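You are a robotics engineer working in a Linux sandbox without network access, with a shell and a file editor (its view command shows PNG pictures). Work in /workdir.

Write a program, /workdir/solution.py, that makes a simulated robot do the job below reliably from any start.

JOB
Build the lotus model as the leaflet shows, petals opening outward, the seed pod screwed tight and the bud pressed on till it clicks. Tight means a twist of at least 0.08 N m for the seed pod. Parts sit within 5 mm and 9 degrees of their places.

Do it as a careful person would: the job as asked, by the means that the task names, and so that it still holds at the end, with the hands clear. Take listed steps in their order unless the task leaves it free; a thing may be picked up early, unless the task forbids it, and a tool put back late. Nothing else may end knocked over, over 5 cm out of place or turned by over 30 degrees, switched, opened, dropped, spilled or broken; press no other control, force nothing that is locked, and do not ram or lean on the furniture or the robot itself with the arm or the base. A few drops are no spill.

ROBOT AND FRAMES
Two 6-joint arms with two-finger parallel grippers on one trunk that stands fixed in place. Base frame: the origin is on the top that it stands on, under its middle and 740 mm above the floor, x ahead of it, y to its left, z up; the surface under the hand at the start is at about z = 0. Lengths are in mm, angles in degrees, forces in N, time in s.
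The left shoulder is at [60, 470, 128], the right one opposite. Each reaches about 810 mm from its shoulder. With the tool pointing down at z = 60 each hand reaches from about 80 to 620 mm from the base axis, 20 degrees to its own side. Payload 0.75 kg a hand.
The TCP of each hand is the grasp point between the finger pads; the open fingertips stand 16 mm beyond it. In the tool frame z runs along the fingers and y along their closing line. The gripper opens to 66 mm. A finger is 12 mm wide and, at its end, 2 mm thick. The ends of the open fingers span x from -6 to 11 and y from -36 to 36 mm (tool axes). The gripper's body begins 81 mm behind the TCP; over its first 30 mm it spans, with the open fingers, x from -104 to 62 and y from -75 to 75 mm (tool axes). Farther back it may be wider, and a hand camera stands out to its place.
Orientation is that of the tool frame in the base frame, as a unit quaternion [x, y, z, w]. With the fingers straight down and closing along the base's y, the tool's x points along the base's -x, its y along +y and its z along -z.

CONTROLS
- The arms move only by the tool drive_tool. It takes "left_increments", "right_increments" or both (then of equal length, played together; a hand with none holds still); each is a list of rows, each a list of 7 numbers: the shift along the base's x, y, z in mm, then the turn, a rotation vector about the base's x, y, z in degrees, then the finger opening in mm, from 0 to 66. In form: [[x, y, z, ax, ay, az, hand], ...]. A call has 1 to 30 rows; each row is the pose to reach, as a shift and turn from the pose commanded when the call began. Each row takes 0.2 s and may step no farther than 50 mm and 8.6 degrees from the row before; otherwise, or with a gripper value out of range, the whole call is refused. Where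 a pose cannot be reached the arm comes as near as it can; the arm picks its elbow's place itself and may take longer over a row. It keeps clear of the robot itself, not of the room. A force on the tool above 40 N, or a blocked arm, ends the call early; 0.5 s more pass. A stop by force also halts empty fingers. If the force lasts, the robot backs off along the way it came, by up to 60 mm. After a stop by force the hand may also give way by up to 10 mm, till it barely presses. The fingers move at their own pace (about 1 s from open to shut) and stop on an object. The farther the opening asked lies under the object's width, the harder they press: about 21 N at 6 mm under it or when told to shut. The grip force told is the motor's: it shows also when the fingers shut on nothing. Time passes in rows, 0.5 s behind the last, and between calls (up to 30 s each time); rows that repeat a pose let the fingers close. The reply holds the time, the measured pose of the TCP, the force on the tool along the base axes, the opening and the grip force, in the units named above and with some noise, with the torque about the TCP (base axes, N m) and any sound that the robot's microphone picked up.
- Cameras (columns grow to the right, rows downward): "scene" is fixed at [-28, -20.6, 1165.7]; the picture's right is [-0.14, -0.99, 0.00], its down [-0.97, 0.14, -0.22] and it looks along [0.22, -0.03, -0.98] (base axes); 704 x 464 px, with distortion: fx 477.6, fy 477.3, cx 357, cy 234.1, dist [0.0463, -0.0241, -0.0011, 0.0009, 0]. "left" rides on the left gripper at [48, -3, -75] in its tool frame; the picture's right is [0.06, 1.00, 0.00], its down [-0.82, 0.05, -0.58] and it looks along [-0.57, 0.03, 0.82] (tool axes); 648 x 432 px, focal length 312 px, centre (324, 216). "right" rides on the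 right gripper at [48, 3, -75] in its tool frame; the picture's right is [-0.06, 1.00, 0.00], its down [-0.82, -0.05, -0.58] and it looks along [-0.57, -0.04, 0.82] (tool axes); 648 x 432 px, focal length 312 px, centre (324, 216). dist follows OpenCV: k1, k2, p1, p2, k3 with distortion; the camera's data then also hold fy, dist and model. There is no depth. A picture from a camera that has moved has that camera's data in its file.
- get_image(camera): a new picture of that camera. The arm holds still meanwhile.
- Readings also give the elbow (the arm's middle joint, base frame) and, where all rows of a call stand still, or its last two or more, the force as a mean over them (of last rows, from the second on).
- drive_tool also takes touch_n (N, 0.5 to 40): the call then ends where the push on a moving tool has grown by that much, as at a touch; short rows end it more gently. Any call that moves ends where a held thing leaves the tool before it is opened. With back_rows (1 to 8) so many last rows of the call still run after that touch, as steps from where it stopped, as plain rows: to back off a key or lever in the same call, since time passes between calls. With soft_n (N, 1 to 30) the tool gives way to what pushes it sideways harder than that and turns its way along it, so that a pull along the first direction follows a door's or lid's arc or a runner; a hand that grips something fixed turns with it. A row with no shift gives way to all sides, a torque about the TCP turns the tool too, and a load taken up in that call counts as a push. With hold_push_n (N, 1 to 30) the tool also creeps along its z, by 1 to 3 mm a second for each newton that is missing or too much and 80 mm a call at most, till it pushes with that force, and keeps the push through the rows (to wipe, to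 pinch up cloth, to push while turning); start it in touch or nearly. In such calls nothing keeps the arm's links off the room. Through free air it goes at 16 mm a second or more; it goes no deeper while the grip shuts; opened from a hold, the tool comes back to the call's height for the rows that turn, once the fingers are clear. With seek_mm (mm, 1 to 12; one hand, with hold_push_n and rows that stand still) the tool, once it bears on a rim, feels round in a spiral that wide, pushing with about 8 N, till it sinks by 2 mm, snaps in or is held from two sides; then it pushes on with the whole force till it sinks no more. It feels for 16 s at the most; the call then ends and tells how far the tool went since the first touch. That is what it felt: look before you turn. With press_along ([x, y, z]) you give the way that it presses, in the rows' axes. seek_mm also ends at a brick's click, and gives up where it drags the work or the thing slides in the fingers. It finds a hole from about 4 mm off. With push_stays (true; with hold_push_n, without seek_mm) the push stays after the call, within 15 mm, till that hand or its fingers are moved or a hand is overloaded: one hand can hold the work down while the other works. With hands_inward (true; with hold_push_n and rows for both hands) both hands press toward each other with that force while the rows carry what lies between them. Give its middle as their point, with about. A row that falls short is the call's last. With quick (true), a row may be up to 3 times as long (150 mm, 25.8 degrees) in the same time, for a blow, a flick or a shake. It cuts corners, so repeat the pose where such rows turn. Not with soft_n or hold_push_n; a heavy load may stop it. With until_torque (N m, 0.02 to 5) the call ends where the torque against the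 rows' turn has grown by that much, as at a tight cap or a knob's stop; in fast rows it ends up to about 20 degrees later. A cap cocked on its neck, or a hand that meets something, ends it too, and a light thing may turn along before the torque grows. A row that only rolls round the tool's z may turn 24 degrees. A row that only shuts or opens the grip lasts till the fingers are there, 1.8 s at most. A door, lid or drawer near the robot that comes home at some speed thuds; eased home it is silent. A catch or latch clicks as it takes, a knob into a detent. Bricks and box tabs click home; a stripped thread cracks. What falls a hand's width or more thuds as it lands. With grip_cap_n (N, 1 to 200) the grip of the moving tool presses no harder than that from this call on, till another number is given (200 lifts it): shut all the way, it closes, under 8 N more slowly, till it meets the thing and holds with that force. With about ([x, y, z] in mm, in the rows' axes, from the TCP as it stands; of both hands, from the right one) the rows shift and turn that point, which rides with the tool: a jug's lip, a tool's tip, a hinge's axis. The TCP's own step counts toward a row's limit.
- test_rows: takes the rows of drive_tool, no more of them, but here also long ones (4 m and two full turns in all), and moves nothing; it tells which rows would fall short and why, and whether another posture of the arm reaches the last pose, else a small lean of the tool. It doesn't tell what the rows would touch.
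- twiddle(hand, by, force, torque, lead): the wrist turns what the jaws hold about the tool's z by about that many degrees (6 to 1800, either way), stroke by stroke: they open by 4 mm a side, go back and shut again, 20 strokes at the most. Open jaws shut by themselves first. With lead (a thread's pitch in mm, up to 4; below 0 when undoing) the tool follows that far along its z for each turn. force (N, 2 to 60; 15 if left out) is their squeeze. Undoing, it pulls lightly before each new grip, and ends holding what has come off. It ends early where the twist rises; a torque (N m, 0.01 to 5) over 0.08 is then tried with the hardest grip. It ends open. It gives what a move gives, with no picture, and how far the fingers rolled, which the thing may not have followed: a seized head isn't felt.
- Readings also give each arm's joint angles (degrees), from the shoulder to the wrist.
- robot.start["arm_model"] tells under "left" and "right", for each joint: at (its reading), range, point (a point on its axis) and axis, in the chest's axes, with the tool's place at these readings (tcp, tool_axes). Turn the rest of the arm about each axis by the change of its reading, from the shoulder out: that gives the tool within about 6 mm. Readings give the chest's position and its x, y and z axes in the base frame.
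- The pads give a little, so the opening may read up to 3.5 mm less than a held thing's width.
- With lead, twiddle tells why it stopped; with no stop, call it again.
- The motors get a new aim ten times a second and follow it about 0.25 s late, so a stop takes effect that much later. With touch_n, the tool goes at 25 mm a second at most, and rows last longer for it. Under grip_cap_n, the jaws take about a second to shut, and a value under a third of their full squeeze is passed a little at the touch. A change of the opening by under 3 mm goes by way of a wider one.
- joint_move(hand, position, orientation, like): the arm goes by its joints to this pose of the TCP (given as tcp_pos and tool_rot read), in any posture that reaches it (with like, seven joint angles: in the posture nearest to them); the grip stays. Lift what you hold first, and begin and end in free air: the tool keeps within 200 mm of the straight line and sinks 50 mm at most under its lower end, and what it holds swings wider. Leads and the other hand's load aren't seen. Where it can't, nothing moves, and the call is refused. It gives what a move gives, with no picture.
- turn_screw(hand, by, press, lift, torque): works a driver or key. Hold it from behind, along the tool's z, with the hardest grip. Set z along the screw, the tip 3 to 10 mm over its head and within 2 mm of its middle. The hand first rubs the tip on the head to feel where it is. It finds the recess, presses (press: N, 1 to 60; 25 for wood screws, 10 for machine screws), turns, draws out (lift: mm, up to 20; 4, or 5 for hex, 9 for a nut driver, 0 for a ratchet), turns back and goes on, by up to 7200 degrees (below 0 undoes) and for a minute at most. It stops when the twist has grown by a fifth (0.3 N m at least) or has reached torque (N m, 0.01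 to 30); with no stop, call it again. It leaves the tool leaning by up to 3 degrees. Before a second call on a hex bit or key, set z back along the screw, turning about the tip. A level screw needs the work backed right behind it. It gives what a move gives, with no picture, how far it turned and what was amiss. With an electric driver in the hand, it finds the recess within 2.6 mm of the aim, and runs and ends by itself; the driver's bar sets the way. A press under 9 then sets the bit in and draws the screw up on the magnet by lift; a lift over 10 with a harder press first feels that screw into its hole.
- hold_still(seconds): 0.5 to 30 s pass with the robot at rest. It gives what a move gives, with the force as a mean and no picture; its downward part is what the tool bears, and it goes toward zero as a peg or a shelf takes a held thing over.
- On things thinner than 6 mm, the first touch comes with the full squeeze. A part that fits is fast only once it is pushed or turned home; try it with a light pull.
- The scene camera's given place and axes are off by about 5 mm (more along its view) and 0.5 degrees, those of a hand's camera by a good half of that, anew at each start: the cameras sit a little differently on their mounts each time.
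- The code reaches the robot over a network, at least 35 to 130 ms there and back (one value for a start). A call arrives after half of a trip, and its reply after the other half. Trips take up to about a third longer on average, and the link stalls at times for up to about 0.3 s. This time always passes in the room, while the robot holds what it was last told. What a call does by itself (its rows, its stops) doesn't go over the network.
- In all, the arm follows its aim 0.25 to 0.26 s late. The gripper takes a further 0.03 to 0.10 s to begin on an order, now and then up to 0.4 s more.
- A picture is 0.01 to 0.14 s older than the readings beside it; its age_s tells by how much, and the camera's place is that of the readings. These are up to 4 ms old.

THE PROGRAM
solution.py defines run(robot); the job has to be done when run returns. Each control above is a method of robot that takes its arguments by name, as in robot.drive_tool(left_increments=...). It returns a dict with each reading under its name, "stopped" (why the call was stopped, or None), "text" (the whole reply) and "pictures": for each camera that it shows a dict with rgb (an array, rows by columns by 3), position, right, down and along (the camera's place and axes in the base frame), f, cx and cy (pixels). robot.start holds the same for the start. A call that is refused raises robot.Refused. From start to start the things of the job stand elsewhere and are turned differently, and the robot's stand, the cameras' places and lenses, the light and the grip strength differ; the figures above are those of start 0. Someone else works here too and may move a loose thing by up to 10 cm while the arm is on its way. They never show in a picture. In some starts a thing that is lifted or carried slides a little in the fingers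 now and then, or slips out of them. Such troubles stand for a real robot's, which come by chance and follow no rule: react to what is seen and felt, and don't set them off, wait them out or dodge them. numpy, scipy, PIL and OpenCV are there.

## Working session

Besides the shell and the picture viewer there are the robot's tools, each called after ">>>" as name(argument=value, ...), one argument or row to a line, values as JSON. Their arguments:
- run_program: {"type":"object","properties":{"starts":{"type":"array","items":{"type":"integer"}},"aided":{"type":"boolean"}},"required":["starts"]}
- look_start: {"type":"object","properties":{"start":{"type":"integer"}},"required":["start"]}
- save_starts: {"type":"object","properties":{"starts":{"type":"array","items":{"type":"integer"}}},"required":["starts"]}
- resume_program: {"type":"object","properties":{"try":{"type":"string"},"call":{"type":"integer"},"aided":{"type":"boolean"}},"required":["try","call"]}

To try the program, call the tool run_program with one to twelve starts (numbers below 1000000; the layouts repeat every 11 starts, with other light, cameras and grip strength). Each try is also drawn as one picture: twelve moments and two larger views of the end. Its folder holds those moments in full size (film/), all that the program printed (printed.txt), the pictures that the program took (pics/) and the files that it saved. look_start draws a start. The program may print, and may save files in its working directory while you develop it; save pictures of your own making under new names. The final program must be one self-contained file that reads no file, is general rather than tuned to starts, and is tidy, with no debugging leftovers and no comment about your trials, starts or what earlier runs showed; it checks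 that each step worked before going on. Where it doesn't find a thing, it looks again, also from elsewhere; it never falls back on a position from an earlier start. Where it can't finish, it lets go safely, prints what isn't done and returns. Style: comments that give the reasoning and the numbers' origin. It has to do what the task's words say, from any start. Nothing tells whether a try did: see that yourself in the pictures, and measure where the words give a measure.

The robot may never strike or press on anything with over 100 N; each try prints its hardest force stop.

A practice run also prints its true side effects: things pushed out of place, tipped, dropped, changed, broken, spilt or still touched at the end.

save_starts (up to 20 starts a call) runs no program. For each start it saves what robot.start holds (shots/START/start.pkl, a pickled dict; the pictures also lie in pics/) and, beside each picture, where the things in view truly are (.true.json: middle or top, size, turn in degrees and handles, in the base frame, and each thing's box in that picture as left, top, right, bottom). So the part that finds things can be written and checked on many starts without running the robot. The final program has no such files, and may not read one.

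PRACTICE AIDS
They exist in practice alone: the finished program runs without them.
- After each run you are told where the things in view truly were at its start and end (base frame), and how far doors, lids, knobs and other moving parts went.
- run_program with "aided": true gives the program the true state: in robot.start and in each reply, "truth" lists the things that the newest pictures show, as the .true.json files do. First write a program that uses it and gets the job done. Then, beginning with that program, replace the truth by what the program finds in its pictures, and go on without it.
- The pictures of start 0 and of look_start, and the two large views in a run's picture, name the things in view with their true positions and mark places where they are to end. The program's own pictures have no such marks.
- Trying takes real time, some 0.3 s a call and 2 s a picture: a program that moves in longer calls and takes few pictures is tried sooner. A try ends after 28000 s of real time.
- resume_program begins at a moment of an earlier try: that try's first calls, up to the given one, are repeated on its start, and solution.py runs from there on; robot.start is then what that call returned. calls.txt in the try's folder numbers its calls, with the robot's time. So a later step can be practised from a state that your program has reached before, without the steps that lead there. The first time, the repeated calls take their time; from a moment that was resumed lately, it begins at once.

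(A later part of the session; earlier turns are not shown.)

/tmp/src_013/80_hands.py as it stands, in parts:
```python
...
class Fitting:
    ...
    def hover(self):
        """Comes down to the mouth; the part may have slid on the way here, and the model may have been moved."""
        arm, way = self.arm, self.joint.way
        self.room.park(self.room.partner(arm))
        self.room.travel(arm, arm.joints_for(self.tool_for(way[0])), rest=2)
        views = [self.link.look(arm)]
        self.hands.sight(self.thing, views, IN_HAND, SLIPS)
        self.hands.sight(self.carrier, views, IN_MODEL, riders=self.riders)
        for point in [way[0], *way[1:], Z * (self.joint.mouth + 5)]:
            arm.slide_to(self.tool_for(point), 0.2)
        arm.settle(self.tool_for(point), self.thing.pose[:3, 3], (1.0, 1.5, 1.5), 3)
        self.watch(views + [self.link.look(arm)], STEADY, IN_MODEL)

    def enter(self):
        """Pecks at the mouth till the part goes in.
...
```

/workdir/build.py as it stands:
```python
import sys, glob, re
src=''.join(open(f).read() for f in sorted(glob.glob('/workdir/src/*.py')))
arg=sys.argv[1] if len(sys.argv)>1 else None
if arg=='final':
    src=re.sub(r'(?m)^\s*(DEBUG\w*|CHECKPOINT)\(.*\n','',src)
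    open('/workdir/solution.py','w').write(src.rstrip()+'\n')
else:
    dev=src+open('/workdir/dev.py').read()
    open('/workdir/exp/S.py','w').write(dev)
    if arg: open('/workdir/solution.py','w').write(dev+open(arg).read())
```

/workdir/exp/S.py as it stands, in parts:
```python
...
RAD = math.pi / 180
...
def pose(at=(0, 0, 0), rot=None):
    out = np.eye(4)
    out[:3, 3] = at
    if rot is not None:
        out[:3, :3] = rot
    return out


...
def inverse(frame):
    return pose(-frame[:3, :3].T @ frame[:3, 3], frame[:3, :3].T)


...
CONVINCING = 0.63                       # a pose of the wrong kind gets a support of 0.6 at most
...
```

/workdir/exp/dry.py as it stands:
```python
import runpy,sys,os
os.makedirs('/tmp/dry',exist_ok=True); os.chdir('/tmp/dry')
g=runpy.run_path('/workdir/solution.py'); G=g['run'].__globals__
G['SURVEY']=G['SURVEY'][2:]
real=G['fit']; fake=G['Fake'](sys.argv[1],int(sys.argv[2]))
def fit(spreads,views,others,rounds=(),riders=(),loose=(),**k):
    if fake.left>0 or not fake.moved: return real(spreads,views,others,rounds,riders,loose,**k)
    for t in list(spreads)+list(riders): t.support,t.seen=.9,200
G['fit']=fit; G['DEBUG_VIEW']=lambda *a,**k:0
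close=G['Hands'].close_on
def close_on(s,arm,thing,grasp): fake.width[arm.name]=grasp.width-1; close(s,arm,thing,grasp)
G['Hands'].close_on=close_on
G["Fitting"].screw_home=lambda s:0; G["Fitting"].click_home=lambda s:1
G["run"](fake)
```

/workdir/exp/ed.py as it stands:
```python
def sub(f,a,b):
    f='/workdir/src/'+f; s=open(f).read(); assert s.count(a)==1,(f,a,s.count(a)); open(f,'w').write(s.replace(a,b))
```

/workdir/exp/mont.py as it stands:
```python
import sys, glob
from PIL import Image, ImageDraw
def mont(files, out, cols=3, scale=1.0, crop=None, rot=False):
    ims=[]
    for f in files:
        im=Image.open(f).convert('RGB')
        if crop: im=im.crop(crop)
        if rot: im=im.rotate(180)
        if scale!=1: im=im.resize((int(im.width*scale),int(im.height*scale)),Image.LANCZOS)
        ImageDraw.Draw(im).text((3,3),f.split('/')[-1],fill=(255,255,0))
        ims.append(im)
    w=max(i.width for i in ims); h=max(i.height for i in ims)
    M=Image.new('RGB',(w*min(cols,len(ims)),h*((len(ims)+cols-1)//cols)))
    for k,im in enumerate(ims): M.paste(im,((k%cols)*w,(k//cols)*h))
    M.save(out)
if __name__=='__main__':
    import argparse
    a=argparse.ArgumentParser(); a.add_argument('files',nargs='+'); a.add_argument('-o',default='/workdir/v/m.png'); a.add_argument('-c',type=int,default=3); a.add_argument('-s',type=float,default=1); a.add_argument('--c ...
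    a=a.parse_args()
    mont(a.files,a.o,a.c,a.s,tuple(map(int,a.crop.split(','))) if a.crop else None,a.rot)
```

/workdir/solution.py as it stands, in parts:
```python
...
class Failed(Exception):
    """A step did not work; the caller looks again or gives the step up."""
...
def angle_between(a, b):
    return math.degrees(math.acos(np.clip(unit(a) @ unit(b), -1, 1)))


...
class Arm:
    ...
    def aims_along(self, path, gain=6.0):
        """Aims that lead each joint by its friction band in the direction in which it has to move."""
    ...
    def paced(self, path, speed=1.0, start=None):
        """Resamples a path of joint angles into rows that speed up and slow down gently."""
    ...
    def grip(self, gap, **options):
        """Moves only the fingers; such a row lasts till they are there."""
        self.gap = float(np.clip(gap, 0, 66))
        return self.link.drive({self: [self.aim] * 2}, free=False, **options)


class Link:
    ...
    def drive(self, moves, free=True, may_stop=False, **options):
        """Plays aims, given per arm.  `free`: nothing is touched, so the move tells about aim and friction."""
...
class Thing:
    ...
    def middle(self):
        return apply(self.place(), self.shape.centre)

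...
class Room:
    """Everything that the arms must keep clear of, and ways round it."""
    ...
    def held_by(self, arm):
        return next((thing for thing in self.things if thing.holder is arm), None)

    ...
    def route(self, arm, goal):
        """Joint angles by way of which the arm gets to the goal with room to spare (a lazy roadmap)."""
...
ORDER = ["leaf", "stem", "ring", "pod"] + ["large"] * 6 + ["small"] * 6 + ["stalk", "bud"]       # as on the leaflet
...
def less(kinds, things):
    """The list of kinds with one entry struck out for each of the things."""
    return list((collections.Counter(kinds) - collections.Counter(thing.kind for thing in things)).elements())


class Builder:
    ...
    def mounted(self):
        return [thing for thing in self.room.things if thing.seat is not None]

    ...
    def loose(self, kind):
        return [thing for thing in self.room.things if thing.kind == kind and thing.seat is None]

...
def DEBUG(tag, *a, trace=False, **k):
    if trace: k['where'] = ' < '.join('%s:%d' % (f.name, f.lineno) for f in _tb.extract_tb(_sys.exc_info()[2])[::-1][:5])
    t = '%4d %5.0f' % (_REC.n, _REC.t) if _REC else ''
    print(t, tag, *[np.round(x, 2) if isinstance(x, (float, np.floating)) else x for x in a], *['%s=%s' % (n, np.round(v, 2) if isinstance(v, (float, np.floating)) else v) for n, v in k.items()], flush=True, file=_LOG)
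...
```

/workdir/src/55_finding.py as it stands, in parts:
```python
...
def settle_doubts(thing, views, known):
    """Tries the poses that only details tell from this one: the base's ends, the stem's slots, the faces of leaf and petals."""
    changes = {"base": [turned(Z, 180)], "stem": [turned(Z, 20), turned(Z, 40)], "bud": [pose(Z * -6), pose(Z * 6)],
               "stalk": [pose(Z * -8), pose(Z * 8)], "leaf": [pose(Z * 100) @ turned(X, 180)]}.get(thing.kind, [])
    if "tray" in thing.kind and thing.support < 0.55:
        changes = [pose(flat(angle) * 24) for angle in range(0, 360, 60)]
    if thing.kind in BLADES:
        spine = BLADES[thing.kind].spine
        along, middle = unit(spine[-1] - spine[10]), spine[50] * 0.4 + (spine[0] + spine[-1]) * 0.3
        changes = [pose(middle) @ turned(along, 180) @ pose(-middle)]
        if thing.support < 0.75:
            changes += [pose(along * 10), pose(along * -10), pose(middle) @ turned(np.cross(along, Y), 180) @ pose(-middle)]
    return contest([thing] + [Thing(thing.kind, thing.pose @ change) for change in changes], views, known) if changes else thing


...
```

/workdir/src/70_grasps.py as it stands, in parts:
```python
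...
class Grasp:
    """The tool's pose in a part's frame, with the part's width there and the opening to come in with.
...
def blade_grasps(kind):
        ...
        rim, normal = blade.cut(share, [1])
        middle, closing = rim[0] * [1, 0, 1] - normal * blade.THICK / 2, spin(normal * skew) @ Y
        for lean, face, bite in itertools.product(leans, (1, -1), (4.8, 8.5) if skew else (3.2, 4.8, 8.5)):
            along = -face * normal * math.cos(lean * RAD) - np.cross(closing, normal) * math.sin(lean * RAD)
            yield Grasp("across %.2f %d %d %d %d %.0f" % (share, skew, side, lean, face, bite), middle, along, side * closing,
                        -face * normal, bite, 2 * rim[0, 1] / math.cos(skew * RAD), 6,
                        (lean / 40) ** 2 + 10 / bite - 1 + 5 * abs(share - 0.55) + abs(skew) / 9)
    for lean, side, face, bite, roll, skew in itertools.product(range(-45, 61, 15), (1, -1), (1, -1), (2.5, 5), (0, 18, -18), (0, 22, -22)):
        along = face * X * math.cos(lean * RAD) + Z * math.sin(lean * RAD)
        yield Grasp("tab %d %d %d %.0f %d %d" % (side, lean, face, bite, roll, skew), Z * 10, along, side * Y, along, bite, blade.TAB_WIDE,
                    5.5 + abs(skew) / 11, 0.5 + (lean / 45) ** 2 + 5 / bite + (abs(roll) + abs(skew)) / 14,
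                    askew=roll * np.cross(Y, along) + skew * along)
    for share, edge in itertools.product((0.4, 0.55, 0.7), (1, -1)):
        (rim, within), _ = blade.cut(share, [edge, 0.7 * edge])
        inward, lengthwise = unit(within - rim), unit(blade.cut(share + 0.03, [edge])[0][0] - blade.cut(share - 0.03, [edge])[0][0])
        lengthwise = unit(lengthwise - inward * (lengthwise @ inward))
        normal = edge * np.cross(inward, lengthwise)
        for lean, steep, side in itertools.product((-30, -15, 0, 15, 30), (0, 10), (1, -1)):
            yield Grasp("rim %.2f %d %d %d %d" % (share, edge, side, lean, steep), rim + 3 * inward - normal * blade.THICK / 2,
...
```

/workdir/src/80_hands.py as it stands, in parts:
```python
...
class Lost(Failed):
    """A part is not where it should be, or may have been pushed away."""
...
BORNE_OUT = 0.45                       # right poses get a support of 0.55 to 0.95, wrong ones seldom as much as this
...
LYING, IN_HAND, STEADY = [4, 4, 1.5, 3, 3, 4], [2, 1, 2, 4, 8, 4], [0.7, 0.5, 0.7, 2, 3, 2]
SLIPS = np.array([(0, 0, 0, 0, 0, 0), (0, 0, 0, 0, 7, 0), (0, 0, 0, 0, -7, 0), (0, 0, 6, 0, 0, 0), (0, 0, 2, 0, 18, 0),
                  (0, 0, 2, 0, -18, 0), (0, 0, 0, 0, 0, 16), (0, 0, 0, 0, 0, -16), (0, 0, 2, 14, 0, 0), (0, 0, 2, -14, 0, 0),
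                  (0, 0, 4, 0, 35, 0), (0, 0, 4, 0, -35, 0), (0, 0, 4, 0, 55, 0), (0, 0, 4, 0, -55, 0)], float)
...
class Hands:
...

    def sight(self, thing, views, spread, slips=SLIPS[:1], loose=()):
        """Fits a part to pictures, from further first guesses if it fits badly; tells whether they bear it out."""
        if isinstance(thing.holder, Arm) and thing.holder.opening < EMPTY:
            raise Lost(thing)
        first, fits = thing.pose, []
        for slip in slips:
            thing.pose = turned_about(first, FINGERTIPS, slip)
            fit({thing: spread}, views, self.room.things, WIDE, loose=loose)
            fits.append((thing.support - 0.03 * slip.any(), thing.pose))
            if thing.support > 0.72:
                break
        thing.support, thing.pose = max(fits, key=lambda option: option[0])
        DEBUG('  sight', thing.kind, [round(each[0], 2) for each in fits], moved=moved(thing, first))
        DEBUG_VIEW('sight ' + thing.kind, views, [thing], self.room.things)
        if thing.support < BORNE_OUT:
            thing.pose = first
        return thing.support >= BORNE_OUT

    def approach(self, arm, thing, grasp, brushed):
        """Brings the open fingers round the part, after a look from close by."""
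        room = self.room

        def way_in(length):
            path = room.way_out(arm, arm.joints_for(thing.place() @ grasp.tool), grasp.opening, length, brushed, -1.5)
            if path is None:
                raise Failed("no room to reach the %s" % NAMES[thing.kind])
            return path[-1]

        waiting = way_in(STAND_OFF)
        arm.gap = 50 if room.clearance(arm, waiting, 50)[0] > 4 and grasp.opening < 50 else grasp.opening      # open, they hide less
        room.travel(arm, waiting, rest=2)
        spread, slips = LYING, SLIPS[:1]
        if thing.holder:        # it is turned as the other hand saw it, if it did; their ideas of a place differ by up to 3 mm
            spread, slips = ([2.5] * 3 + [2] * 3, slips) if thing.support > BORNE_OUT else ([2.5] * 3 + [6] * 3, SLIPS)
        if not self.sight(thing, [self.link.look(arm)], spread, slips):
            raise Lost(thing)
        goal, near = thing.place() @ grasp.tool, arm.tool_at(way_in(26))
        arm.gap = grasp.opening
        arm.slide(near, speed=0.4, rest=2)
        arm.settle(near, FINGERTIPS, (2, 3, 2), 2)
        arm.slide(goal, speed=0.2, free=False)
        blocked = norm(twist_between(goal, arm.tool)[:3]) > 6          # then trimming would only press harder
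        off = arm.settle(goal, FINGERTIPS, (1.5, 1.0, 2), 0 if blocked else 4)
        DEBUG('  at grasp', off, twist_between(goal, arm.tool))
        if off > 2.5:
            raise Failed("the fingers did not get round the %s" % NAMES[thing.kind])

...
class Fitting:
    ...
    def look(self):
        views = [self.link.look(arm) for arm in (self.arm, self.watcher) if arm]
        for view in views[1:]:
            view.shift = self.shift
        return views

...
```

```bash
cd /workdir/exp; export OMP_NUM_THREADS=1 OPENBLAS_NUM_THREADS=1; cat > p.py <<'EOF'
from ed import sub
sub('55_finding.py', ''' "bud": [pose(Z * -6), pose(Z * 6)],
''', '''
''')
sub('55_finding.py', '''    if "tray" in thing.kind and thing.support < 0.55:
''', '''    if thing.kind == "bud":             # its round body tells little of its tilt: it may well stand upright
        changes = [inverse(thing.pose) @ pose(thing.middle - Z * height) for height in (30, 35)]
    if "tray" in thing.kind and thing.support < 0.55:
''')
EOF
python3 p.py; cd ..; python3 build.py; cd exp; python3 d7.py 018_start56 017_start44 017_start49 > /tmp/a.log 2>&1 & python3 d7.py 019_start70 019_start72 019_start67 > /tmp/b.log 2>&1; wait; cat /tmp/a.log /tmp/b.log | cut -c1-200; cd ..; for x in "67 60 75" "67 625 650" "67 835 858" "69 625 646" "69 745 766" "71 865 888" "72 578 600" "72 650 672" "74 755 778" "75 597 620" "76 575 600" "76 960 982"; do set -- $x; echo "== $1"; awk -v a=$2 -v b=$3 '$1>=a && $1<=b' runs/019_start$1/log.txt | sed -E 's/np.float64//g; s/[()]//g' | grep -vE "watch|sits|tray|peck|stock" | cut -c1-210 | tail -7; done
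```

```text
018_start56 34 26s [] base [322, 47, 12] 0.60 t1 bud [475, 55, 29] 0.61 t0
017_start44 34 25s [] small [293, -501, 18] 0.87 t84 bud [355, -161, 13] 0.74 t101
017_start49 34 32s [] right tray [356, -222, 15] 0.56 t0 ring [526, -207, 13] 0.53 t1 bud [450, -177, 39] 0.58 t1
019_start70 34 26s [] bud [364, -28, 15] 0.73 t89
019_start72 34 26s [] right tray [362, -323, 13] 0.59 t0 bud [336, -404, 23] 0.61 t100
019_start67 34 25s [] bud [474, 55, 28] 0.64 t0
== 67
  71   130 calib errors=[[-0.71  0.36 -0.37  1.87 -1.94 -1.85 -0.01 -0.48  0.    0.11  0.04 -2.76  1.47  4.47 -0.05  0.18 -0.04]
  71   130 found; missing []
  71   130 plan right [ 533. -287.   32.] round 0 0 0 cost=0.0 brushed=0
  73   163   sight leaf [0.04] moved=[0.8 1.  0.3 0.2 0.7 0.3]
  73   163 TROUBLE the leaf is not where it was where=pick:1921 < take_up:2384 < mount:2395 < build:2439
== 67
 633  1143   sight large [0.78] moved=[-0.4 -0.5 -1.1 -0.2 -0.6 -0.1]
 639  1151   at grasp 1.33 [ 1.62 -0.03  1.33  0.05  0.05  0.12]
 641  1153   gripped tab 1 -30 1 2 18 0 opening=8.0 width=8.85
 643  1155   sight large [0.37, 0.29, 0.28, 0.36, 0.11, 0.16, 0.16, 0.34, 0.28, 0.31, 0.14, 0.06, 0.06, 0.0] moved=[-2.8  0.4  0.9 -2.7 -0.5 -1.9]
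 643  1155 next left fit=inf relay=13.6 grasp=end 180 0 at=[ 220. -100.  240.]
 647  1164   sight large [0.49, 0.33, 0.44, 0.11, 0.36, 0.34, 0.25, 0.18, 0.25, 0.24, 0.07, 0.17, 0.17, 0.2] moved=[-2.9 -1.  -1.3 -2.8  0.4 -1.6]
 647  1164 TROUBLE the large petal has shifted in the hand where=hand_over:1942 < mount:2402 < build:2439
== 67
 845  1490   at grasp 0.95 [-0.43  0.03  0.95 -0.09  0.2   0.35]
 847  1492   gripped tab 1 -15 1 5 0 0 opening=8.1 width=8.85
 849  1494   sight small [0.47, 0.41, 0.43, 0.17, 0.03, 0.14, 0.02, 0.18, 0.31, 0.34, 0.18, 0.11, 0.03, 0.11] moved=[-1.6  0.  -1.8  4.3 -1.  -0.9]
 849  1494 next right fit=inf relay=6.1 grasp=flat -1 0 at=[ 400. -100.  150.]
 853  1502   sight small [0.46, 0.42, 0.42, 0.45, 0.19, 0.18, 0.08, 0.23, 0.4, 0.33, 0.35, 0.26, 0.03, 0.37] moved=[ 1.1  0.9  1.   3.5 -0.7 -0.5]
 855  1507   sight small [0.33] moved=[ 1.8 -1.1 -0.9 -0.9  2.9 -2.3]
 855  1507 TROUBLE the small petal is not where it was where=approach:1891 < hand_over:1944 < mount:2402 < build:2439
== 69
 627  1096   sight large [0.8] moved=[-0.8 -0.1  0.2  0.3 -0.5  0.7]
 630  1100   sight large [0.82] moved=[-0.1  0.1  0.6 -0.1  0.2  0.3]
 633  1103   sight large [0.82] moved=[ 0.7 -0.1 -0.4  0.1  0.1  0.2]
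 636  1105   sight large [0.78] moved=[ 0.1 -0.  -0.5 -0.1  0.   0.2]
 641  1110 plan right [ 187. -250.    2.] across 0.55 0 1 0 1 5 cost=8.97 brushed=0
 644  1120   sight small [0.0] moved=[-0.7 -0.3 -0.  -0.1 -0.  -0.2]
 644  1120 TROUBLE the small petal is not where it was where=pick:1921 < take_up:2384 < mount:2395 < build:2439
== 69
 752  1296   at grasp 0.44 [-0.21 -0.28  0.44 -0.01 -0.06 -0.14]
 754  1298   gripped tab -1 -15 1 2 0 0 opening=8.0 width=8.85
 756  1300   sight small [0.76] moved=[ 2.8  0.5 -0.1 -2.  -1.2 -0. ]
 756  1300 next right fit=inf relay=6.45 grasp=flat 1 0 at=[ 310. -200.  150.]
 761  1312   sight small [0.83] moved=[-1.6 -0.1  0.3 -1.3  1.3 -0.3]
 764  1318   sight small [0.4] moved=[ 1.8  0.6 -1.   2.1  0.1  2.5]
 764  1318 TROUBLE the small petal is not where it was where=approach:1891 < hand_over:1944 < mount:2402 < build:2439
== 71
 869  1527   sight small [0.87] moved=[ 0.2 -0.3  1.5 -0.1 -0.4 -0.7]
 872  1532   sight small [0.81] moved=[-0.1  0.1 -0.  -0.1 -0.  -0.1]
 875  1535   sight small [0.8] moved=[ 1.  -0.1 -0.6  0.1 -1.3 -0.3]
 878  1537   sight small [0.79] moved=[ 0.1  0.  -1.4 -0.  -0.6  0.2]
 883  1542 plan right [ 221. -323.    5.] tab 1 -30 1 5 0 0 cost=15.35 brushed=0
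 886  1550   sight small [0.01] moved=[ 1.2  1.2  0.  -0.2  0.  -0.6]
 886  1550 TROUBLE the small petal is not where it was where=pick:1921 < take_up:2384 < mount:2395 < build:2439
== 72
 579  1046   sight large [0.85] moved=[-0.7  0.7  0.1 -0.1  0.2 -0. ]
 582  1051   sight large [0.81] moved=[ 0.  -0.  -0.6  0.1  0.   0.3]
 585  1053   sight large [0.79] moved=[ 0.5  0.1 -0.3 -0.  -0.1 -0.2]
 588  1056   sight large [0.78] moved=[ 0.1 -0.4 -0.4  0.1  0.4  0.3]
 593  1062 plan right [ 389. -498.    6.] across 0.55 0 -1 15 1 5 cost=8.87 brushed=0
 597  1076   sight small [0.01] moved=[ 0.5  2.7 -0.2  0.1  0.  -2. ]
 597  1076 TROUBLE the small petal is not where it was where=pick:1921 < take_up:2384 < mount:2395 < build:2439
== 72
 659  1179   sight small [0.93] moved=[ 0.3  0.   0.1  1.8  0.7 -0.3]
 662  1184   at grasp 0.73 [-0.22  1.03  0.26  0.21  0.05  0.31]
 664  1186   gripped across 0.55 0 -1 15 1 5 opening=32.1 width=32.95
 666  1188   sight small [0.89] moved=[-0.3  0.4  0.5  1.  -0.8  2.2]
 666  1188 next right fit=inf relay=6.8 grasp=flat -1 -30 at=[220. 100. 150.]
 670  1198   sight small [0.77] moved=[ 2.1 -1.1  1.  -0.6  4.8 -0.3]
 670  1198 TROUBLE the small petal has shifted in the hand where=hand_over:1942 < mount:2402 < build:2439
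== 74
 757  1348   sight small [0.82] moved=[ 0.2 -0.1 -0.6 -0.3 -0.1 -0.5]
 760  1353   sight small [0.84] moved=[ 0.3 -0.  -0.3 -0.   0.2 -0.4]
 763  1356   sight small [0.83] moved=[ 0.1 -0.  -0.4 -0.  -0.3  0. ]
 766  1358   sight small [0.82] moved=[ 0.1  0.2 -0.2 -0.   0.2  0.2]
 771  1364 plan right [400. -92.  11.] tab -1 -30 1 2 0 0 cost=10.76 brushed=0
 775  1374   sight small [0.29] moved=[-0.9 -0.2 -0.7 -0.1  0.1 -0. ]
 775  1374 TROUBLE the small petal is not where it was where=pick:1921 < take_up:2384 < mount:2395 < build:2439
== 75
 600  1038   sight large [0.8] moved=[ 0.6  0.9 -1.3  0.1 -0.4 -0.1]
 603  1043   sight large [0.83] moved=[ 0.5  0.  -1.   0.  -0.2 -0. ]
 606  1045   sight large [0.78] moved=[ 0.6  0.1 -0.3  0.1 -0.  -0.2]
 609  1047   sight large [0.78] moved=[ 0.6  0.1 -1.4 -0.1 -0.1 -0.1]
 614  1052 plan right [ 313. -156.   20.] across 0.55 0 1 0 1 8 cost=7.29 brushed=0
 617  1061   sight small [0.21] moved=[ 4.1 -0.9 -0.8  0.7 -0.9 -7.1]
 617  1061 TROUBLE the small petal is not where it was where=pick:1921 < take_up:2384 < mount:2395 < build:2439
== 76
 579  1033   sight large [0.81] moved=[-0.5 -0.   0.2 -0.2 -0.3  0. ]
 582  1036   sight large [0.84] moved=[ 0.4 -0.1 -0.5  0.1 -0.1  0. ]
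 585  1038   sight large [0.81] moved=[-0.1  0.1  0.4  0.1  0.3 -0.2]
 588  1041   sight large [0.82] moved=[ 0.3  0.  -0.  -0.1 -0.1  0.2]
 591  1044   sight large [0.86] moved=[-0.6 -0.2 -0.1 -0.  -0.1 -0.1]
 596  1049 plan left [589. 359.   1.] across 0.55 0 1 0 1 5 cost=21.37 brushed=0
 596  1049 TROUBLE no free way for the right arm where=route:1450 < travel:1454 < park:1464 < pick:1915 < take_up:2384
== 76
 970  1670   at grasp 0.79 [-1.03 -0.46  0.79 -0.02  0.1   0.03]
 972  1672   gripped tab -1 -15 1 2 0 0 opening=7.8 width=8.85
 974  1674   sight small [0.86] moved=[ 3.6  0.3  0.6 -1.9 -0.9  1.1]
 974  1674 next right fit=inf relay=6.44 grasp=flat 1 15 at=[ 220. -200.  150.]
 977  1680   sight small [0.94] moved=[ -0.7  -1.9   1.5   0.6 -12.2  -0.5]
 980  1687   sight small [0.83] moved=[ 3.3  1.8 -2.2  0.2 -3.9  0.7]
 980  1687 TROUBLE no room to reach the small petal where=way_in:1881 < approach:1892 < hand_over:1944 < mount:2402 < build:2439
```

```bash
cd /workdir; python3 exp/mont.py runs/019_start67/dv/0853* runs/019_start67/dv/0855* runs/019_start69/dv/0761* runs/019_start69/dv/0764* runs/019_start74/dv/0775* runs/019_start79/dv/0923* -o v/a.png -c 2 -s 0.55
```

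```text
(no output)
```

View /workdir/v/a.png

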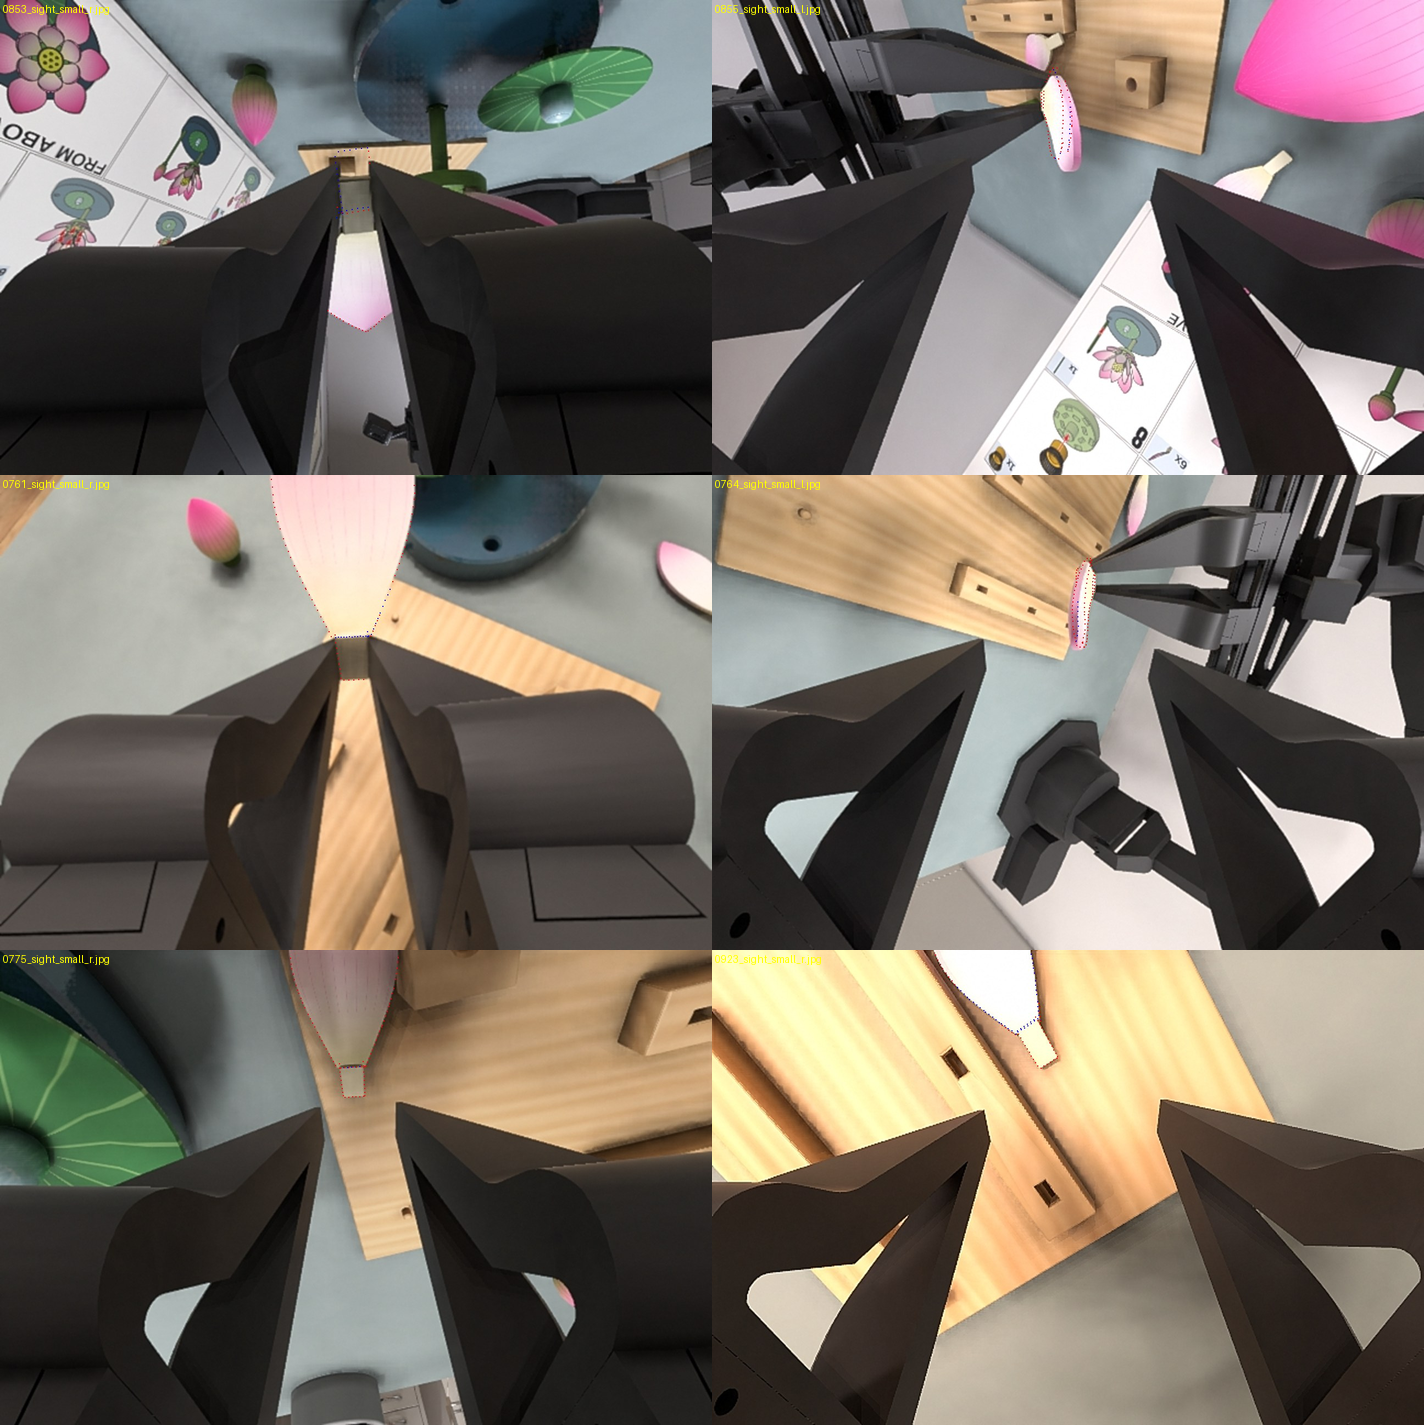

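```bash
cd /workdir/exp; export OMP_NUM_THREADS=1 OPENBLAS_NUM_THREADS=1; cat > p.py <<'EOF'
from ed import sub
sub('70_grasps.py', '''        along = face * X * math.cos(lean * RAD) + Z * math.sin(lean * RAD)
        yield Grasp("tab''', '''        along = face * X * math.cos(lean * RAD) + Z * math.sin(lean * RAD)
        hidden = side == face           # the blade then lies behind the fingers, as the camera sees it
        yield Grasp("tab''')
sub('70_grasps.py', '''0.5 + (lean / 45) ** 2 + 5 / bite + (abs(roll) + abs(skew)) / 14,''', '''0.5 + (lean / 45) ** 2 + 5 / bite + (abs(roll) + abs(skew)) / 14 + hidden,''')
sub('80_hands.py', '''slips=SLIPS[:1], loose=()):''', '''slips=SLIPS[:1], loose=(), least=BORNE_OUT):''')
sub('80_hands.py', '''        if thing.support < BORNE_OUT:
            thing.pose = first
        return thing.support >= BORNE_OUT
''', '''        if thing.support < least:
            thing.pose = first
        return thing.support >= least
''')
sub('80_hands.py', '''        spread, slips = LYING, SLIPS[:1]
        if thing.holder:        # it is turned as the other hand saw it, if it did; their ideas of a place differ by up to 3 mm
            spread, slips = ([2.5] * 3 + [2] * 3, slips) if thing.support > BORNE_OUT else ([2.5] * 3 + [6] * 3, SLIPS)
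        if not self.sight(thing, [self.link.look(arm)], spread, slips):
            raise Lost(thing)
''', '''        views = [self.link.look(arm)]
        # The two arms' ideas of a place differ by up to 3 mm.  A pose that is known already needs less support.
        if thing.holder and thing.support < CONVINCING:
            seen = self.sight(thing, views, [2.5] * 3 + [6] * 3, SLIPS)
        else:
            seen = self.sight(thing, views, [2.5] * 3 + [2] * 3 if thing.holder else LYING, least=0.35)
        if not seen:
            raise Lost(thing)
''')
EOF
python3 p.py; cd ..; python3 build.py; grep -h TROUBLE runs/01[6-9]_*/log.txt | sed -E 's/^ *[0-9]+ +[0-9]+ //; s/:[0-9]+//g' | sed -E 's/ < (take_up|mount|build).*//' | sort | uniq -c | sort -rn | head -50; cat src/20_arm.py
```

```text
     38 TROUBLE the large petal was not found where=mount
     18 TROUBLE no way was found to take up the small petal where=take_up
     17 TROUBLE no way was found to take up the large petal where=take_up
     16 TROUBLE the small petal is not where it was where=pick
     14 TROUBLE the fingers did not get round the small petal where=pick
      9 TROUBLE the fingers did not close on the large petal where=pick
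      9 TROUBLE a move was cut short (stopped in row 4 (left hand): the held thing left the tool; the commanded pose is now the measured one) where=drive < follow < slide < pick
      8 TROUBLE the small petal was not found where=mount
      8 TROUBLE the fingers did not get round the large petal where=approach < pick
      6 TROUBLE a move was cut short (stopped in row 3 (left hand): the held thing left the tool; the commanded pose is now the measured one) where=drive < follow < slide < pick
      5 TROUBLE the fingers did not get round the large petal where=pick
      4 TROUBLE the large petal is not where it was where=approach < drag
      4 TROUBLE a move was cut short (out of reach) where=drive < follow < slide < approach < pick
      3 TROUBLE the small petal is not where it was where=take_up
      3 TROUBLE the small petal is not where it was where=approach < hand_over
      3 TROUBLE the leaf is not where it was where=pick
      3 TROUBLE the large petal is not where it was where=approach < hand_over
      3 TROUBLE the large petal has shifted in the hand where=hand_over
      3 TROUBLE the fingers did not close on the large petal where=close_on < pick
      2 TROUBLE the small petal is not where it was where=approach < pick
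      2 TROUBLE the fingers did not get round the large petal where=approach < hand_over
      2 TROUBLE the fingers did not close on the small petal where=pick
      2 TROUBLE the base was not found again where=inspect
      2 TROUBLE no free way for the right arm where=route < travel < park < pick
      1 TROUBLE the small petal has shifted in the hand where=hand_over
      1 TROUBLE the right arm can't reach that far where=slide < move < run
      1 TROUBLE the large petal is not where it was where=sight < hand_over
      1 TROUBLE the flower stem is not where it was where=pick
      1 TROUBLE the fingers did not get round the small petal where=approach < pick
      1 TROUBLE the fingers did not get round the small petal where=approach < hand_over
      1 TROUBLE the fingers did not get round the large petal where=approach < drag
      1 TROUBLE the fingers did not close on the leaf where=pick
      1 TROUBLE the bud is not where it was where=pick
      1 TROUBLE the base is not where it was where=locate < run
      1 TROUBLE no room to reach the small petal where=way_in < approach < hand_over
      1 TROUBLE no free way for the left arm where=pick
      1 TROUBLE a move was cut short (stopped in row 6 (left hand): the held thing left the tool; the commanded pose is now the measured one) where=drive < follow < slide < pick
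      1 TROUBLE a move was cut short (stopped in row 4 (left hand): the force on the tool passed its limit at 49 N (the readings are from after the stop); the commanded pose is now the measured one) where=drive < follow < slide < drag
      1 TROUBLE a move was cut short (stopped in row 4 (left hand): the force on the tool passed its limit at 46 N (the readings are from after the stop); the commanded pose is now the measured one) where=drive < follow < slide < drag
      1 TROUBLE a move was cut short (stopped in row 2 (left hand): the held thing left the tool; the commanded pose is now the measured one) where=pick
      1 TROUBLE a move was cut short (stopped in row 2 (left hand): the held thing left the tool; the commanded pose is now the measured one) where=drive < grip < relax < close_on < pick
      1 TROUBLE a move was cut short (stopped in row 17 (left hand): the held thing left the tool; the commanded pose is now the measured one) where=drive < travel < hand_over
      1 TROUBLE a move was cut short (stopped in row 13 (left hand): the held thing left the tool; the commanded pose is now the measured one) where=drive < travel < hand_over
      1 TROUBLE a move was cut short (out of reach) where=take_up

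# ---------------------------------------------------------------- the arms

# Link sizes, as robot.start["arm_model"] gives them: the upper arm is cranked forward.
CRANK, UPPER, FOREARM, HAND = 59.55, 300.0, 300.0, 199.75
# Joints are counted right-handed here; the left arm reads three of them mirrored.
READ_SIGNS = {"left": np.array([-1, 1, 1, -1, 1, -1]), "right": np.ones(6)}
READ_SLOTS = [0, 1, 3, 4, 5, 6]
# The arm model's ranges less a margin for sag and offsets.  The elbow is kept from full stretch, where
# the arm sways for long, and the wrist from straight, where its two rolls spin round.
LOWEST = np.array([-170, -98, 24, -165, 15, -165])
HIGHEST = np.array([170, 66, 172, 165, 120, 165])
# Fitted to the readings of some thousand moves, in degrees: each joint's sag per N m of the arm's weight, half the
# width of its friction band (bare, and per N m), and the scatter of a small move.
SAG = np.array([0, 0.135, 0.07, 0.3, 0.27, 0])
FRICTION, LOADED_FRICTION = np.array([0.15, 0.52, 0.38, 0.09, 0.2, 0.19]), np.array([0, 0.066, 0, 0.15, 0, 0])
SCATTER = np.array([0.09, 0.16, 0.12, 0.09, 0.11, 0.11])
ROW_MM, ROW_DEG = 42.0, 7.6       # a row may step 50 mm and 8.6 degrees; friction adds to it


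def about_axis(index, angles):
    c, s = np.cos(angles * RAD), np.sin(angles * RAD)
    i, j = (index + 1) % 3, (index + 2) % 3
    out = np.zeros(np.shape(angles) + (3, 3))
    out[..., index, index] = 1
    out[..., i, i] = out[..., j, j] = c
    out[..., j, i], out[..., i, j] = s, -s
    return out


def chain(shoulder, joints):
    """Tool poses, joint axes and points on those axes, for joint angles of shape (..., 6)."""
    joints = np.asarray(joints, float)
    rot = np.eye(3)
    at = np.broadcast_to(shoulder, joints.shape[:-1] + (3,))
    links = ((2, (0, 0, 0)), (1, (CRANK, 0, UPPER)), (1, (0, 0, FOREARM)),
             (2, (0, 0, 0)), (1, (0, 0, 0)), (2, (0, 0, HAND)))
    axes, points = [], []
    for k, (axis, link) in enumerate(links):
        rot = rot @ about_axis(axis, joints[..., k])
        axes.append(rot[..., axis])
        points.append(at)
        at = at + rot @ np.array(link, float)
    tool = np.zeros(joints.shape[:-1] + (4, 4))
    tool[..., :3, :3], tool[..., :3, 3], tool[..., 3, 3] = rot, at, 1
    return tool, np.stack(axes, -2), np.stack(points, -2)


def unchain(shoulder, tools):
    """Joint angles for tool poses of shape (..., 4, 4), elbow up and wrist bent forward; NaN out of reach."""
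    x, y, z = np.moveaxis(tools[..., :3, 3] - HAND * tools[..., :3, 2] - shoulder, -1, 0)
    upper, crank = math.hypot(CRANK, UPPER), math.atan2(CRANK, UPPER)
    bend = (x * x + y * y + z * z - upper ** 2 - FOREARM ** 2) / (2 * upper * FOREARM)
    bend = np.arccos(np.where(abs(bend) < 1, bend, np.nan))
    lean = np.arctan2(np.hypot(x, y), z) - np.arctan2(FOREARM * np.sin(bend), upper + FOREARM * np.cos(bend))
    swing = np.arctan2(y, x)
    rest = np.swapaxes(about_axis(2, swing / RAD) @ about_axis(1, (lean + bend) / RAD), -1, -2) @ tools[..., :3, :3]
    return np.stack([swing, lean - crank, bend + crank, np.arctan2(rest[..., 1, 2], rest[..., 0, 2]),
                     np.arccos(np.clip(rest[..., 2, 2], -1, 1)), np.arctan2(rest[..., 2, 1], -rest[..., 2, 0])], -1) / RAD


def within_range(joints, give=0.0):
    return np.all((joints > LOWEST - give) & (joints < HIGHEST + give), axis=-1)


def strain(joints):
    """A cost for postures near a joint's limit, infinite beyond it."""
    near = ramp(np.minimum(joints - LOWEST, HIGHEST - joints), np.array([20, 20, 26, 25, 21, 25]), 0)
    return np.where(within_range(joints), (near ** 2) @ [2, 2, 3, 2, 3, 2] + ramp(abs(joints[..., 3]), 80, 170), np.inf)


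class Arm:
    """One arm: where it truly is, and how to get it to a place in spite of friction.

    The readings are off by a fixed angle in each joint and a slight tilt of the arm's foot.
    Calibration fills in `offsets`, `foot` and `mount`; all poses in and out are then true ones.
    """

    def __init__(self, link, name):
        self.link, self.name = link, name
        self.side = 1 if name == "left" else -1
        start = link.robot.start
        self.shoulder = np.add(start["arm_model"][name]["point"][1], start["chest position"]).round()
        self.offsets = np.zeros(6)
        self.foot = np.eye(4)
        self.mount = np.eye(4)             # correction to the camera's given place, in the tool frame
        self.white = None                  # the table's colour to its camera
        self.gap = min(66.0, start[name + "_opening"])
        self.extra_friction = np.zeros(6)  # learnt on the way
        self.read(start)
        self.forget_aim()

    def read(self, reply):
        """The TCP's place is read finer than the joint angles, so the joints are fitted to it."""
        coarse = np.array(reply[self.name + "_joint angles"])[READ_SLOTS] * READ_SIGNS[self.name]
        tool, axes, points = chain(self.shoulder, coarse)
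        told = pose(reply[self.name + "_tcp_pos"], Rotation.from_quat(reply[self.name + "_tool_rot"]).as_matrix())
        weight = np.r_[[1 / 0.12] * 3, [1 / 0.06] * 3]
        jacobian = np.c_[np.cross(axes, tool[:3, 3] - points) * RAD, axes].T * weight[:, None]
        self.joints = coarse + np.linalg.solve(jacobian.T @ jacobian + np.eye(6) / 0.04 ** 2,
                                               jacobian.T @ (weight * twist_between(tool, told)))
        self.opening = reply[self.name + "_opening"]

    @property
    def tool(self):
        return self.tool_at(self.joints)

    def place(self, view=None):
        """The tool's pose, now or when the picture was taken."""
        return view.tools[self] if view else self.tool

    def tool_at(self, joints):
        return self.foot @ chain(self.shoulder, joints + self.offsets)[0]

    def joints_for(self, tools):
        return unchain(self.shoulder, inverse(self.foot) @ tools) - self.offsets

    def weight(self, joints):
        """The torque, in N m, that the weights of upper arm, forearm and hand (13, 12 and 10 N) put on each joint."""
        tool, axes, points = chain(self.shoulder, joints)
        middles = np.array([points[1:3].mean(0), points[[2, 4]].mean(0), apply(tool, (-15, 0, -115))])
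        borne = np.array([13, 12, 10]) * (np.arange(6)[:, None] <= [1, 2, 5])
        return np.einsum("jm,jmi,ji->j", borne, np.cross(middles - points[:, None], -Z), axes) / 1000

    def sag(self, joints):
        return SAG * self.weight(joints)

    def friction(self, joints):
        return FRICTION + LOADED_FRICTION * abs(self.weight(joints)) + self.extra_friction

    def pull(self):
        """How far each motor's aim lies beyond its joint."""
        return self.aim + self.sag(self.joints) - self.joints

    def forget_aim(self):
        """After a stop or a call that moves by itself, the aim is about where the arm is."""
        self.aim, self.doubt = self.joints - self.sag(self.joints), 1.0

    def learn(self, start, aims):
        """Corrects the reckoned aim and the friction by a share of what a free move missed; most of a miss is chance."""
        expected = start
        for aim in aims:
            middle, band = aim + self.sag(aim), self.friction(aim)
            expected = np.clip(expected, middle - band, middle + band)
        miss, pull = self.joints - expected, (middle - expected) / band
        self.aim, self.doubt = self.aim + max(0.22, self.doubt) * miss, 0.6 * self.doubt
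        change = np.sign(pull) * (abs(pull) > 0.85) * np.clip(miss, -0.3, 0.3)
        self.extra_friction = np.clip(self.extra_friction - 0.05 * change, -FRICTION / 2, FRICTION)

    def aims_along(self, path, gain=6.0):
        """Aims that lead each joint by its friction band in the direction in which it has to move."""
        band = self.friction(self.joints)
        pull, before, aims = np.clip(self.pull(), -band, band), self.joints, []
        for joints in path:
            band = self.friction(joints)
            pull = np.clip(pull + gain * (joints - before), -band, band)
            aims.append(joints + pull - self.sag(joints))
            before = joints
        return aims

    def rows(self, aims):
        """drive_tool rows for these aims, with more rows put in where a step is too long."""
        fine, before = [], self.aim
        for aim in aims:
            step = twist_between(*chain(self.shoulder, [before, aim])[0])
            count = max(1, math.ceil(max(norm(step[:3]) / 48, norm(step[3:]) / 8.3)))
            fine += [before + (aim - before) * k / count for k in range(1, count + 1)]
            before = aim
        return fine

    def paced(self, path, speed=1.0, start=None):
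        """Resamples a path of joint angles into rows that speed up and slow down gently."""
        path = np.vstack([self.joints if start is None else start, *path])
        dense = np.vstack([np.linspace(a, b, 2 + int(np.abs(b - a).max() / 2))[1:] for a, b in zip(path, path[1:])])
        dense = np.vstack([path[:1], dense])
        tools = chain(self.shoulder, dense)[0]
        turns = Rotation.from_matrix(tools[1:, :3, :3] @ tools[:-1, :3, :3].transpose(0, 2, 1)).magnitude() / RAD
        steps = np.max([np.linalg.norm(np.diff(tools[:, :3, 3], axis=0), axis=1) / ROW_MM, turns / ROW_DEG,
                        np.abs(np.diff(dense, axis=0)).max(1) / 10], axis=0) / speed
        along = np.r_[0, np.cumsum(steps + 1e-9)]
        count = math.ceil(along[-1] + 1.5)
        pace = np.minimum(np.minimum(np.arange(count) + 1, count - np.arange(count)) * 0.45 - 0.2, 1)
        while pace.sum() < along[-1]:
            pace = np.insert(pace, len(pace) // 2, 1)
        stops = np.cumsum(pace) / pace.sum() * along[-1]
        return list(np.stack([np.interp(stops, along, dense[:, k]) for k in range(6)], 1))

    def line(self, start, end):
        """Joint angles along a straight move of the TCP from the joints `start`; None if out of range."""
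        first = self.tool_at(start)
        twist = twist_between(first, end)
        count = 1 + int(max(norm(twist[:3]) / 7, norm(twist[3:]) / 6))
        path = self.joints_for(np.array([nudged(first, twist * k / count) for k in range(1, count + 1)]))
        smooth = abs(np.diff(np.vstack([start, path]), axis=0)).max() < 35
        return list(path) if smooth and within_range(path, give=4).all() else None

    def follow(self, path, speed=1.0, rest=0, **options):
        aims = self.aims_along(self.paced(path, speed))
        return self.link.drive({self: aims + aims[-1:] * rest}, **options)

    def slide(self, *tools, speed=0.3, **options):
        """Moves the TCP straight from pose to pose."""
        path = [self.joints]
        for tool in tools:
            leg = self.line(path[-1], tool)
            if leg is None:
                raise Failed("the %s arm can't reach that far" % self.name)
            path += leg
        return self.follow(path[1:], speed, **options)

    def lean_on(self, tool):
        """Adds to the aim what is missing to a pose.  Repeated, it presses ever harder on what blocks the way,
        by some 1.4 N for each mm added, and straight on it: whatever drifts aside is brought back."""
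        missing = self.joints_for(tool) - self.joints
        if not abs(missing).max() < 8:
            raise Failed("the %s arm is at the end of its range" % self.name)
        return self.link.drive({self: [self.aim + missing * k / 3 for k in (1, 2, 3)]}, free=False)

    def miss(self, goal, point, slack):
        """How far `point` (tool frame) is from its goal, in units of the slack: sideways, up (mm) and turn."""
        weight = 1 / np.repeat(slack, (2, 1, 3))
        return weight * twist_between(self.tool @ pose(point), goal @ pose(point)), weight

    def trim(self, goal, point, slack, **options):
        """One small move toward a pose.

        Every joint that moves lands a little off, so only the set of joints that promises the
        smallest error is moved, which mostly leaves the stiff-running shoulder alone.
        """
        error, weight = self.miss(goal, point, slack)
        _, axes, points = chain(self.shoulder, self.joints + self.offsets)
        jacobian = np.c_[np.cross(axes, apply(self.tool, point) - points) * RAD, axes].T * weight[:, None]
        noise = ((jacobian * SCATTER) ** 2).sum(0)
        best, least = None, np.inf
        for chosen in np.array(list(itertools.product((False, True), repeat=6)))[1:]:
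            part = jacobian[:, chosen]
            step = np.linalg.solve(part.T @ part + 0.05 * np.eye(chosen.sum()), part.T @ error)
            cost = norm(error - part @ step) ** 2 + 0.7 * noise[chosen].sum()
            if cost < least:
                best, least = np.zeros(6), cost
                best[chosen] = step
        if not within_range(self.joints + best, give=5):
            raise Failed("the %s arm is at the end of its range" % self.name)
        aim = self.aims_along([self.joints + best], gain=12.0)[0]
        return self.link.drive({self: [(self.aim + aim) / 2, aim]}, **options)

    def settle(self, goal, point, slack, tries):
        """Trims the pose till `point` is within the slack; tells how many slacks are left."""
        for attempt in range(tries + 1):
            error = self.miss(goal, point, slack)[0]
            left = max(norm(error[:2]), abs(error[2]), norm(error[3:]))
            if left < 1 or attempt == tries:
                return left
            self.trim(goal, point, slack)

    def relax(self, gap=None, **options):
        """Takes the aim back to where the arm is, so that it neither presses nor creeps on; then moves the fingers."""
        self.link.drive({self: [self.joints - self.sag(self.joints)]}, free=False)
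        if gap is not None:
            self.grip(gap, **options)

    def grip(self, gap, **options):
        """Moves only the fingers; such a row lasts till they are there."""
        self.gap = float(np.clip(gap, 0, 66))
        return self.link.drive({self: [self.aim] * 2}, free=False, **options)


class Link:
    """The calls to the robot; keeps both arms' readings and aims up to date."""

    def __init__(self, robot):
        self.robot, self.heard = robot, ""
        self.arms = [Arm(self, name) for name in HANDS]

    def call(self, control, **arguments):
        try:
            reply = getattr(self.robot, control)(**arguments)
        except self.robot.Refused as refusal:
            raise Failed("a call was refused (%s)" % refusal) from refusal
        self.heard += str(reply.get("heard", ""))
        for arm in self.arms:
            if arm.name + "_tcp_pos" in reply:
                arm.read(reply)
        return reply

    def drive(self, moves, free=True, may_stop=False, **options):
        """Plays aims, given per arm.  `free`: nothing is touched, so the move tells about aim and friction."""
        while any(len(aims) for aims in moves.values()):
            moves = {arm: arm.rows(aims) for arm, aims in moves.items()}
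            count = max(len(aims) for aims in moves.values())
            count = math.ceil(count / math.ceil(count / 21))        # 21 rows turn less than half a turn
            played = {arm: (aims + (aims[-1:] or [arm.aim]) * count)[:count] for arm, aims in moves.items()}
            moves = {arm: aims[count:] for arm, aims in moves.items()}
            starts, arguments = {arm: arm.joints for arm in moves}, {}
            for arm, aims in played.items():
                first, *tools = chain(arm.shoulder, [arm.aim] + aims)[0]
                arguments[arm.name + "_increments"] = [[*twist_between(first, tool).tolist(), arm.gap] for tool in tools]
            reply = self.call("drive_tool", **arguments, **options)
            cut = reply["stopped"] or any("out of reach" in key for key in reply)
            for arm, aims in played.items():
                arm.aim = aims[-1]
                if cut:
                    arm.forget_aim()
                elif free:
                    arm.learn(starts[arm], aims)
            if cut and not may_stop:
                raise Failed("a move was cut short (%s)" % (reply["stopped"] or "out of reach"))
            if cut:
                break
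        return reply

    def look(self, arm):
        return View(arm, self.call("get_image", camera=arm.name)["pictures"][arm.name])
```

```bash
cd /workdir; export OMP_NUM_THREADS=1 OPENBLAS_NUM_THREADS=1; cat > exp/drop.py <<'EOF'
def _undone(self): return [k for k in less(ORDER, self.mounted()) if k not in ('large', 'small')]
Builder.undone = _undone
_travel = Room.travel; _dropped = set()
def travel(self, arm, goal, rest=0):
    thing = self.held_by(arm)
    if thing and thing.kind not in _dropped:
        _dropped.add(thing.kind); r = np.random.default_rng(int(abs(arm.joints).sum() * 100))
        corners = [arm.joints] + self.route(arm, goal); rows = []
        for a, b in zip(corners, corners[1:]):
            if abs(b - a).max() > 0.05: rows += arm.paced([b], start=a)
        rows = rows[:1 + int(len(rows) * r.uniform(0.1, 0.7))]
        self.link.drive({arm: arm.aims_along(rows)}); DEBUG('DROP', thing.kind, thing.middle.round())
        arm.grip(min(66, arm.opening + 25), may_stop=True); arm.grip(0, may_stop=True)
        raise Failed('dropped')
    return _travel(self, arm, goal, rest)
Room.travel = travel
_fa = Builder.find_anew
def find_anew(self, thing):
    _fa(self, thing); DEBUG('REFOUND', *['%s %s %.2f t%.0f' % (t.kind, t.middle.round(), t.support, angle_between(t.pose[:3, 2], Z)) for t in self.loose(thing.kind)])
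Builder.find_anew = find_anew
EOF
python3 build.py exp/drop.py; cp solution.py exp/sol020.py; cd exp; python3 dry.py 009_start11 63 2>&1 | tail -3; grep -E "DROP|REFOUND|TROUBLE" /tmp/dry/log.txt | head -5 | cut -c1-200
```

```text
The lotus is built.
  77   120 DROP leaf [ 170. -257.   83.]
  79   122 TROUBLE dropped where=travel:2647 < take_places:2055 < run:2214 < mount:2423 < build:2458
 115   164 DROP stem [233. -10. 145.]
 117   166 TROUBLE dropped where=travel:2647 < take_places:2055 < run:2214 < mount:2423 < build:2458
 151   209 DROP ring [ 300. -325.   97.]
```

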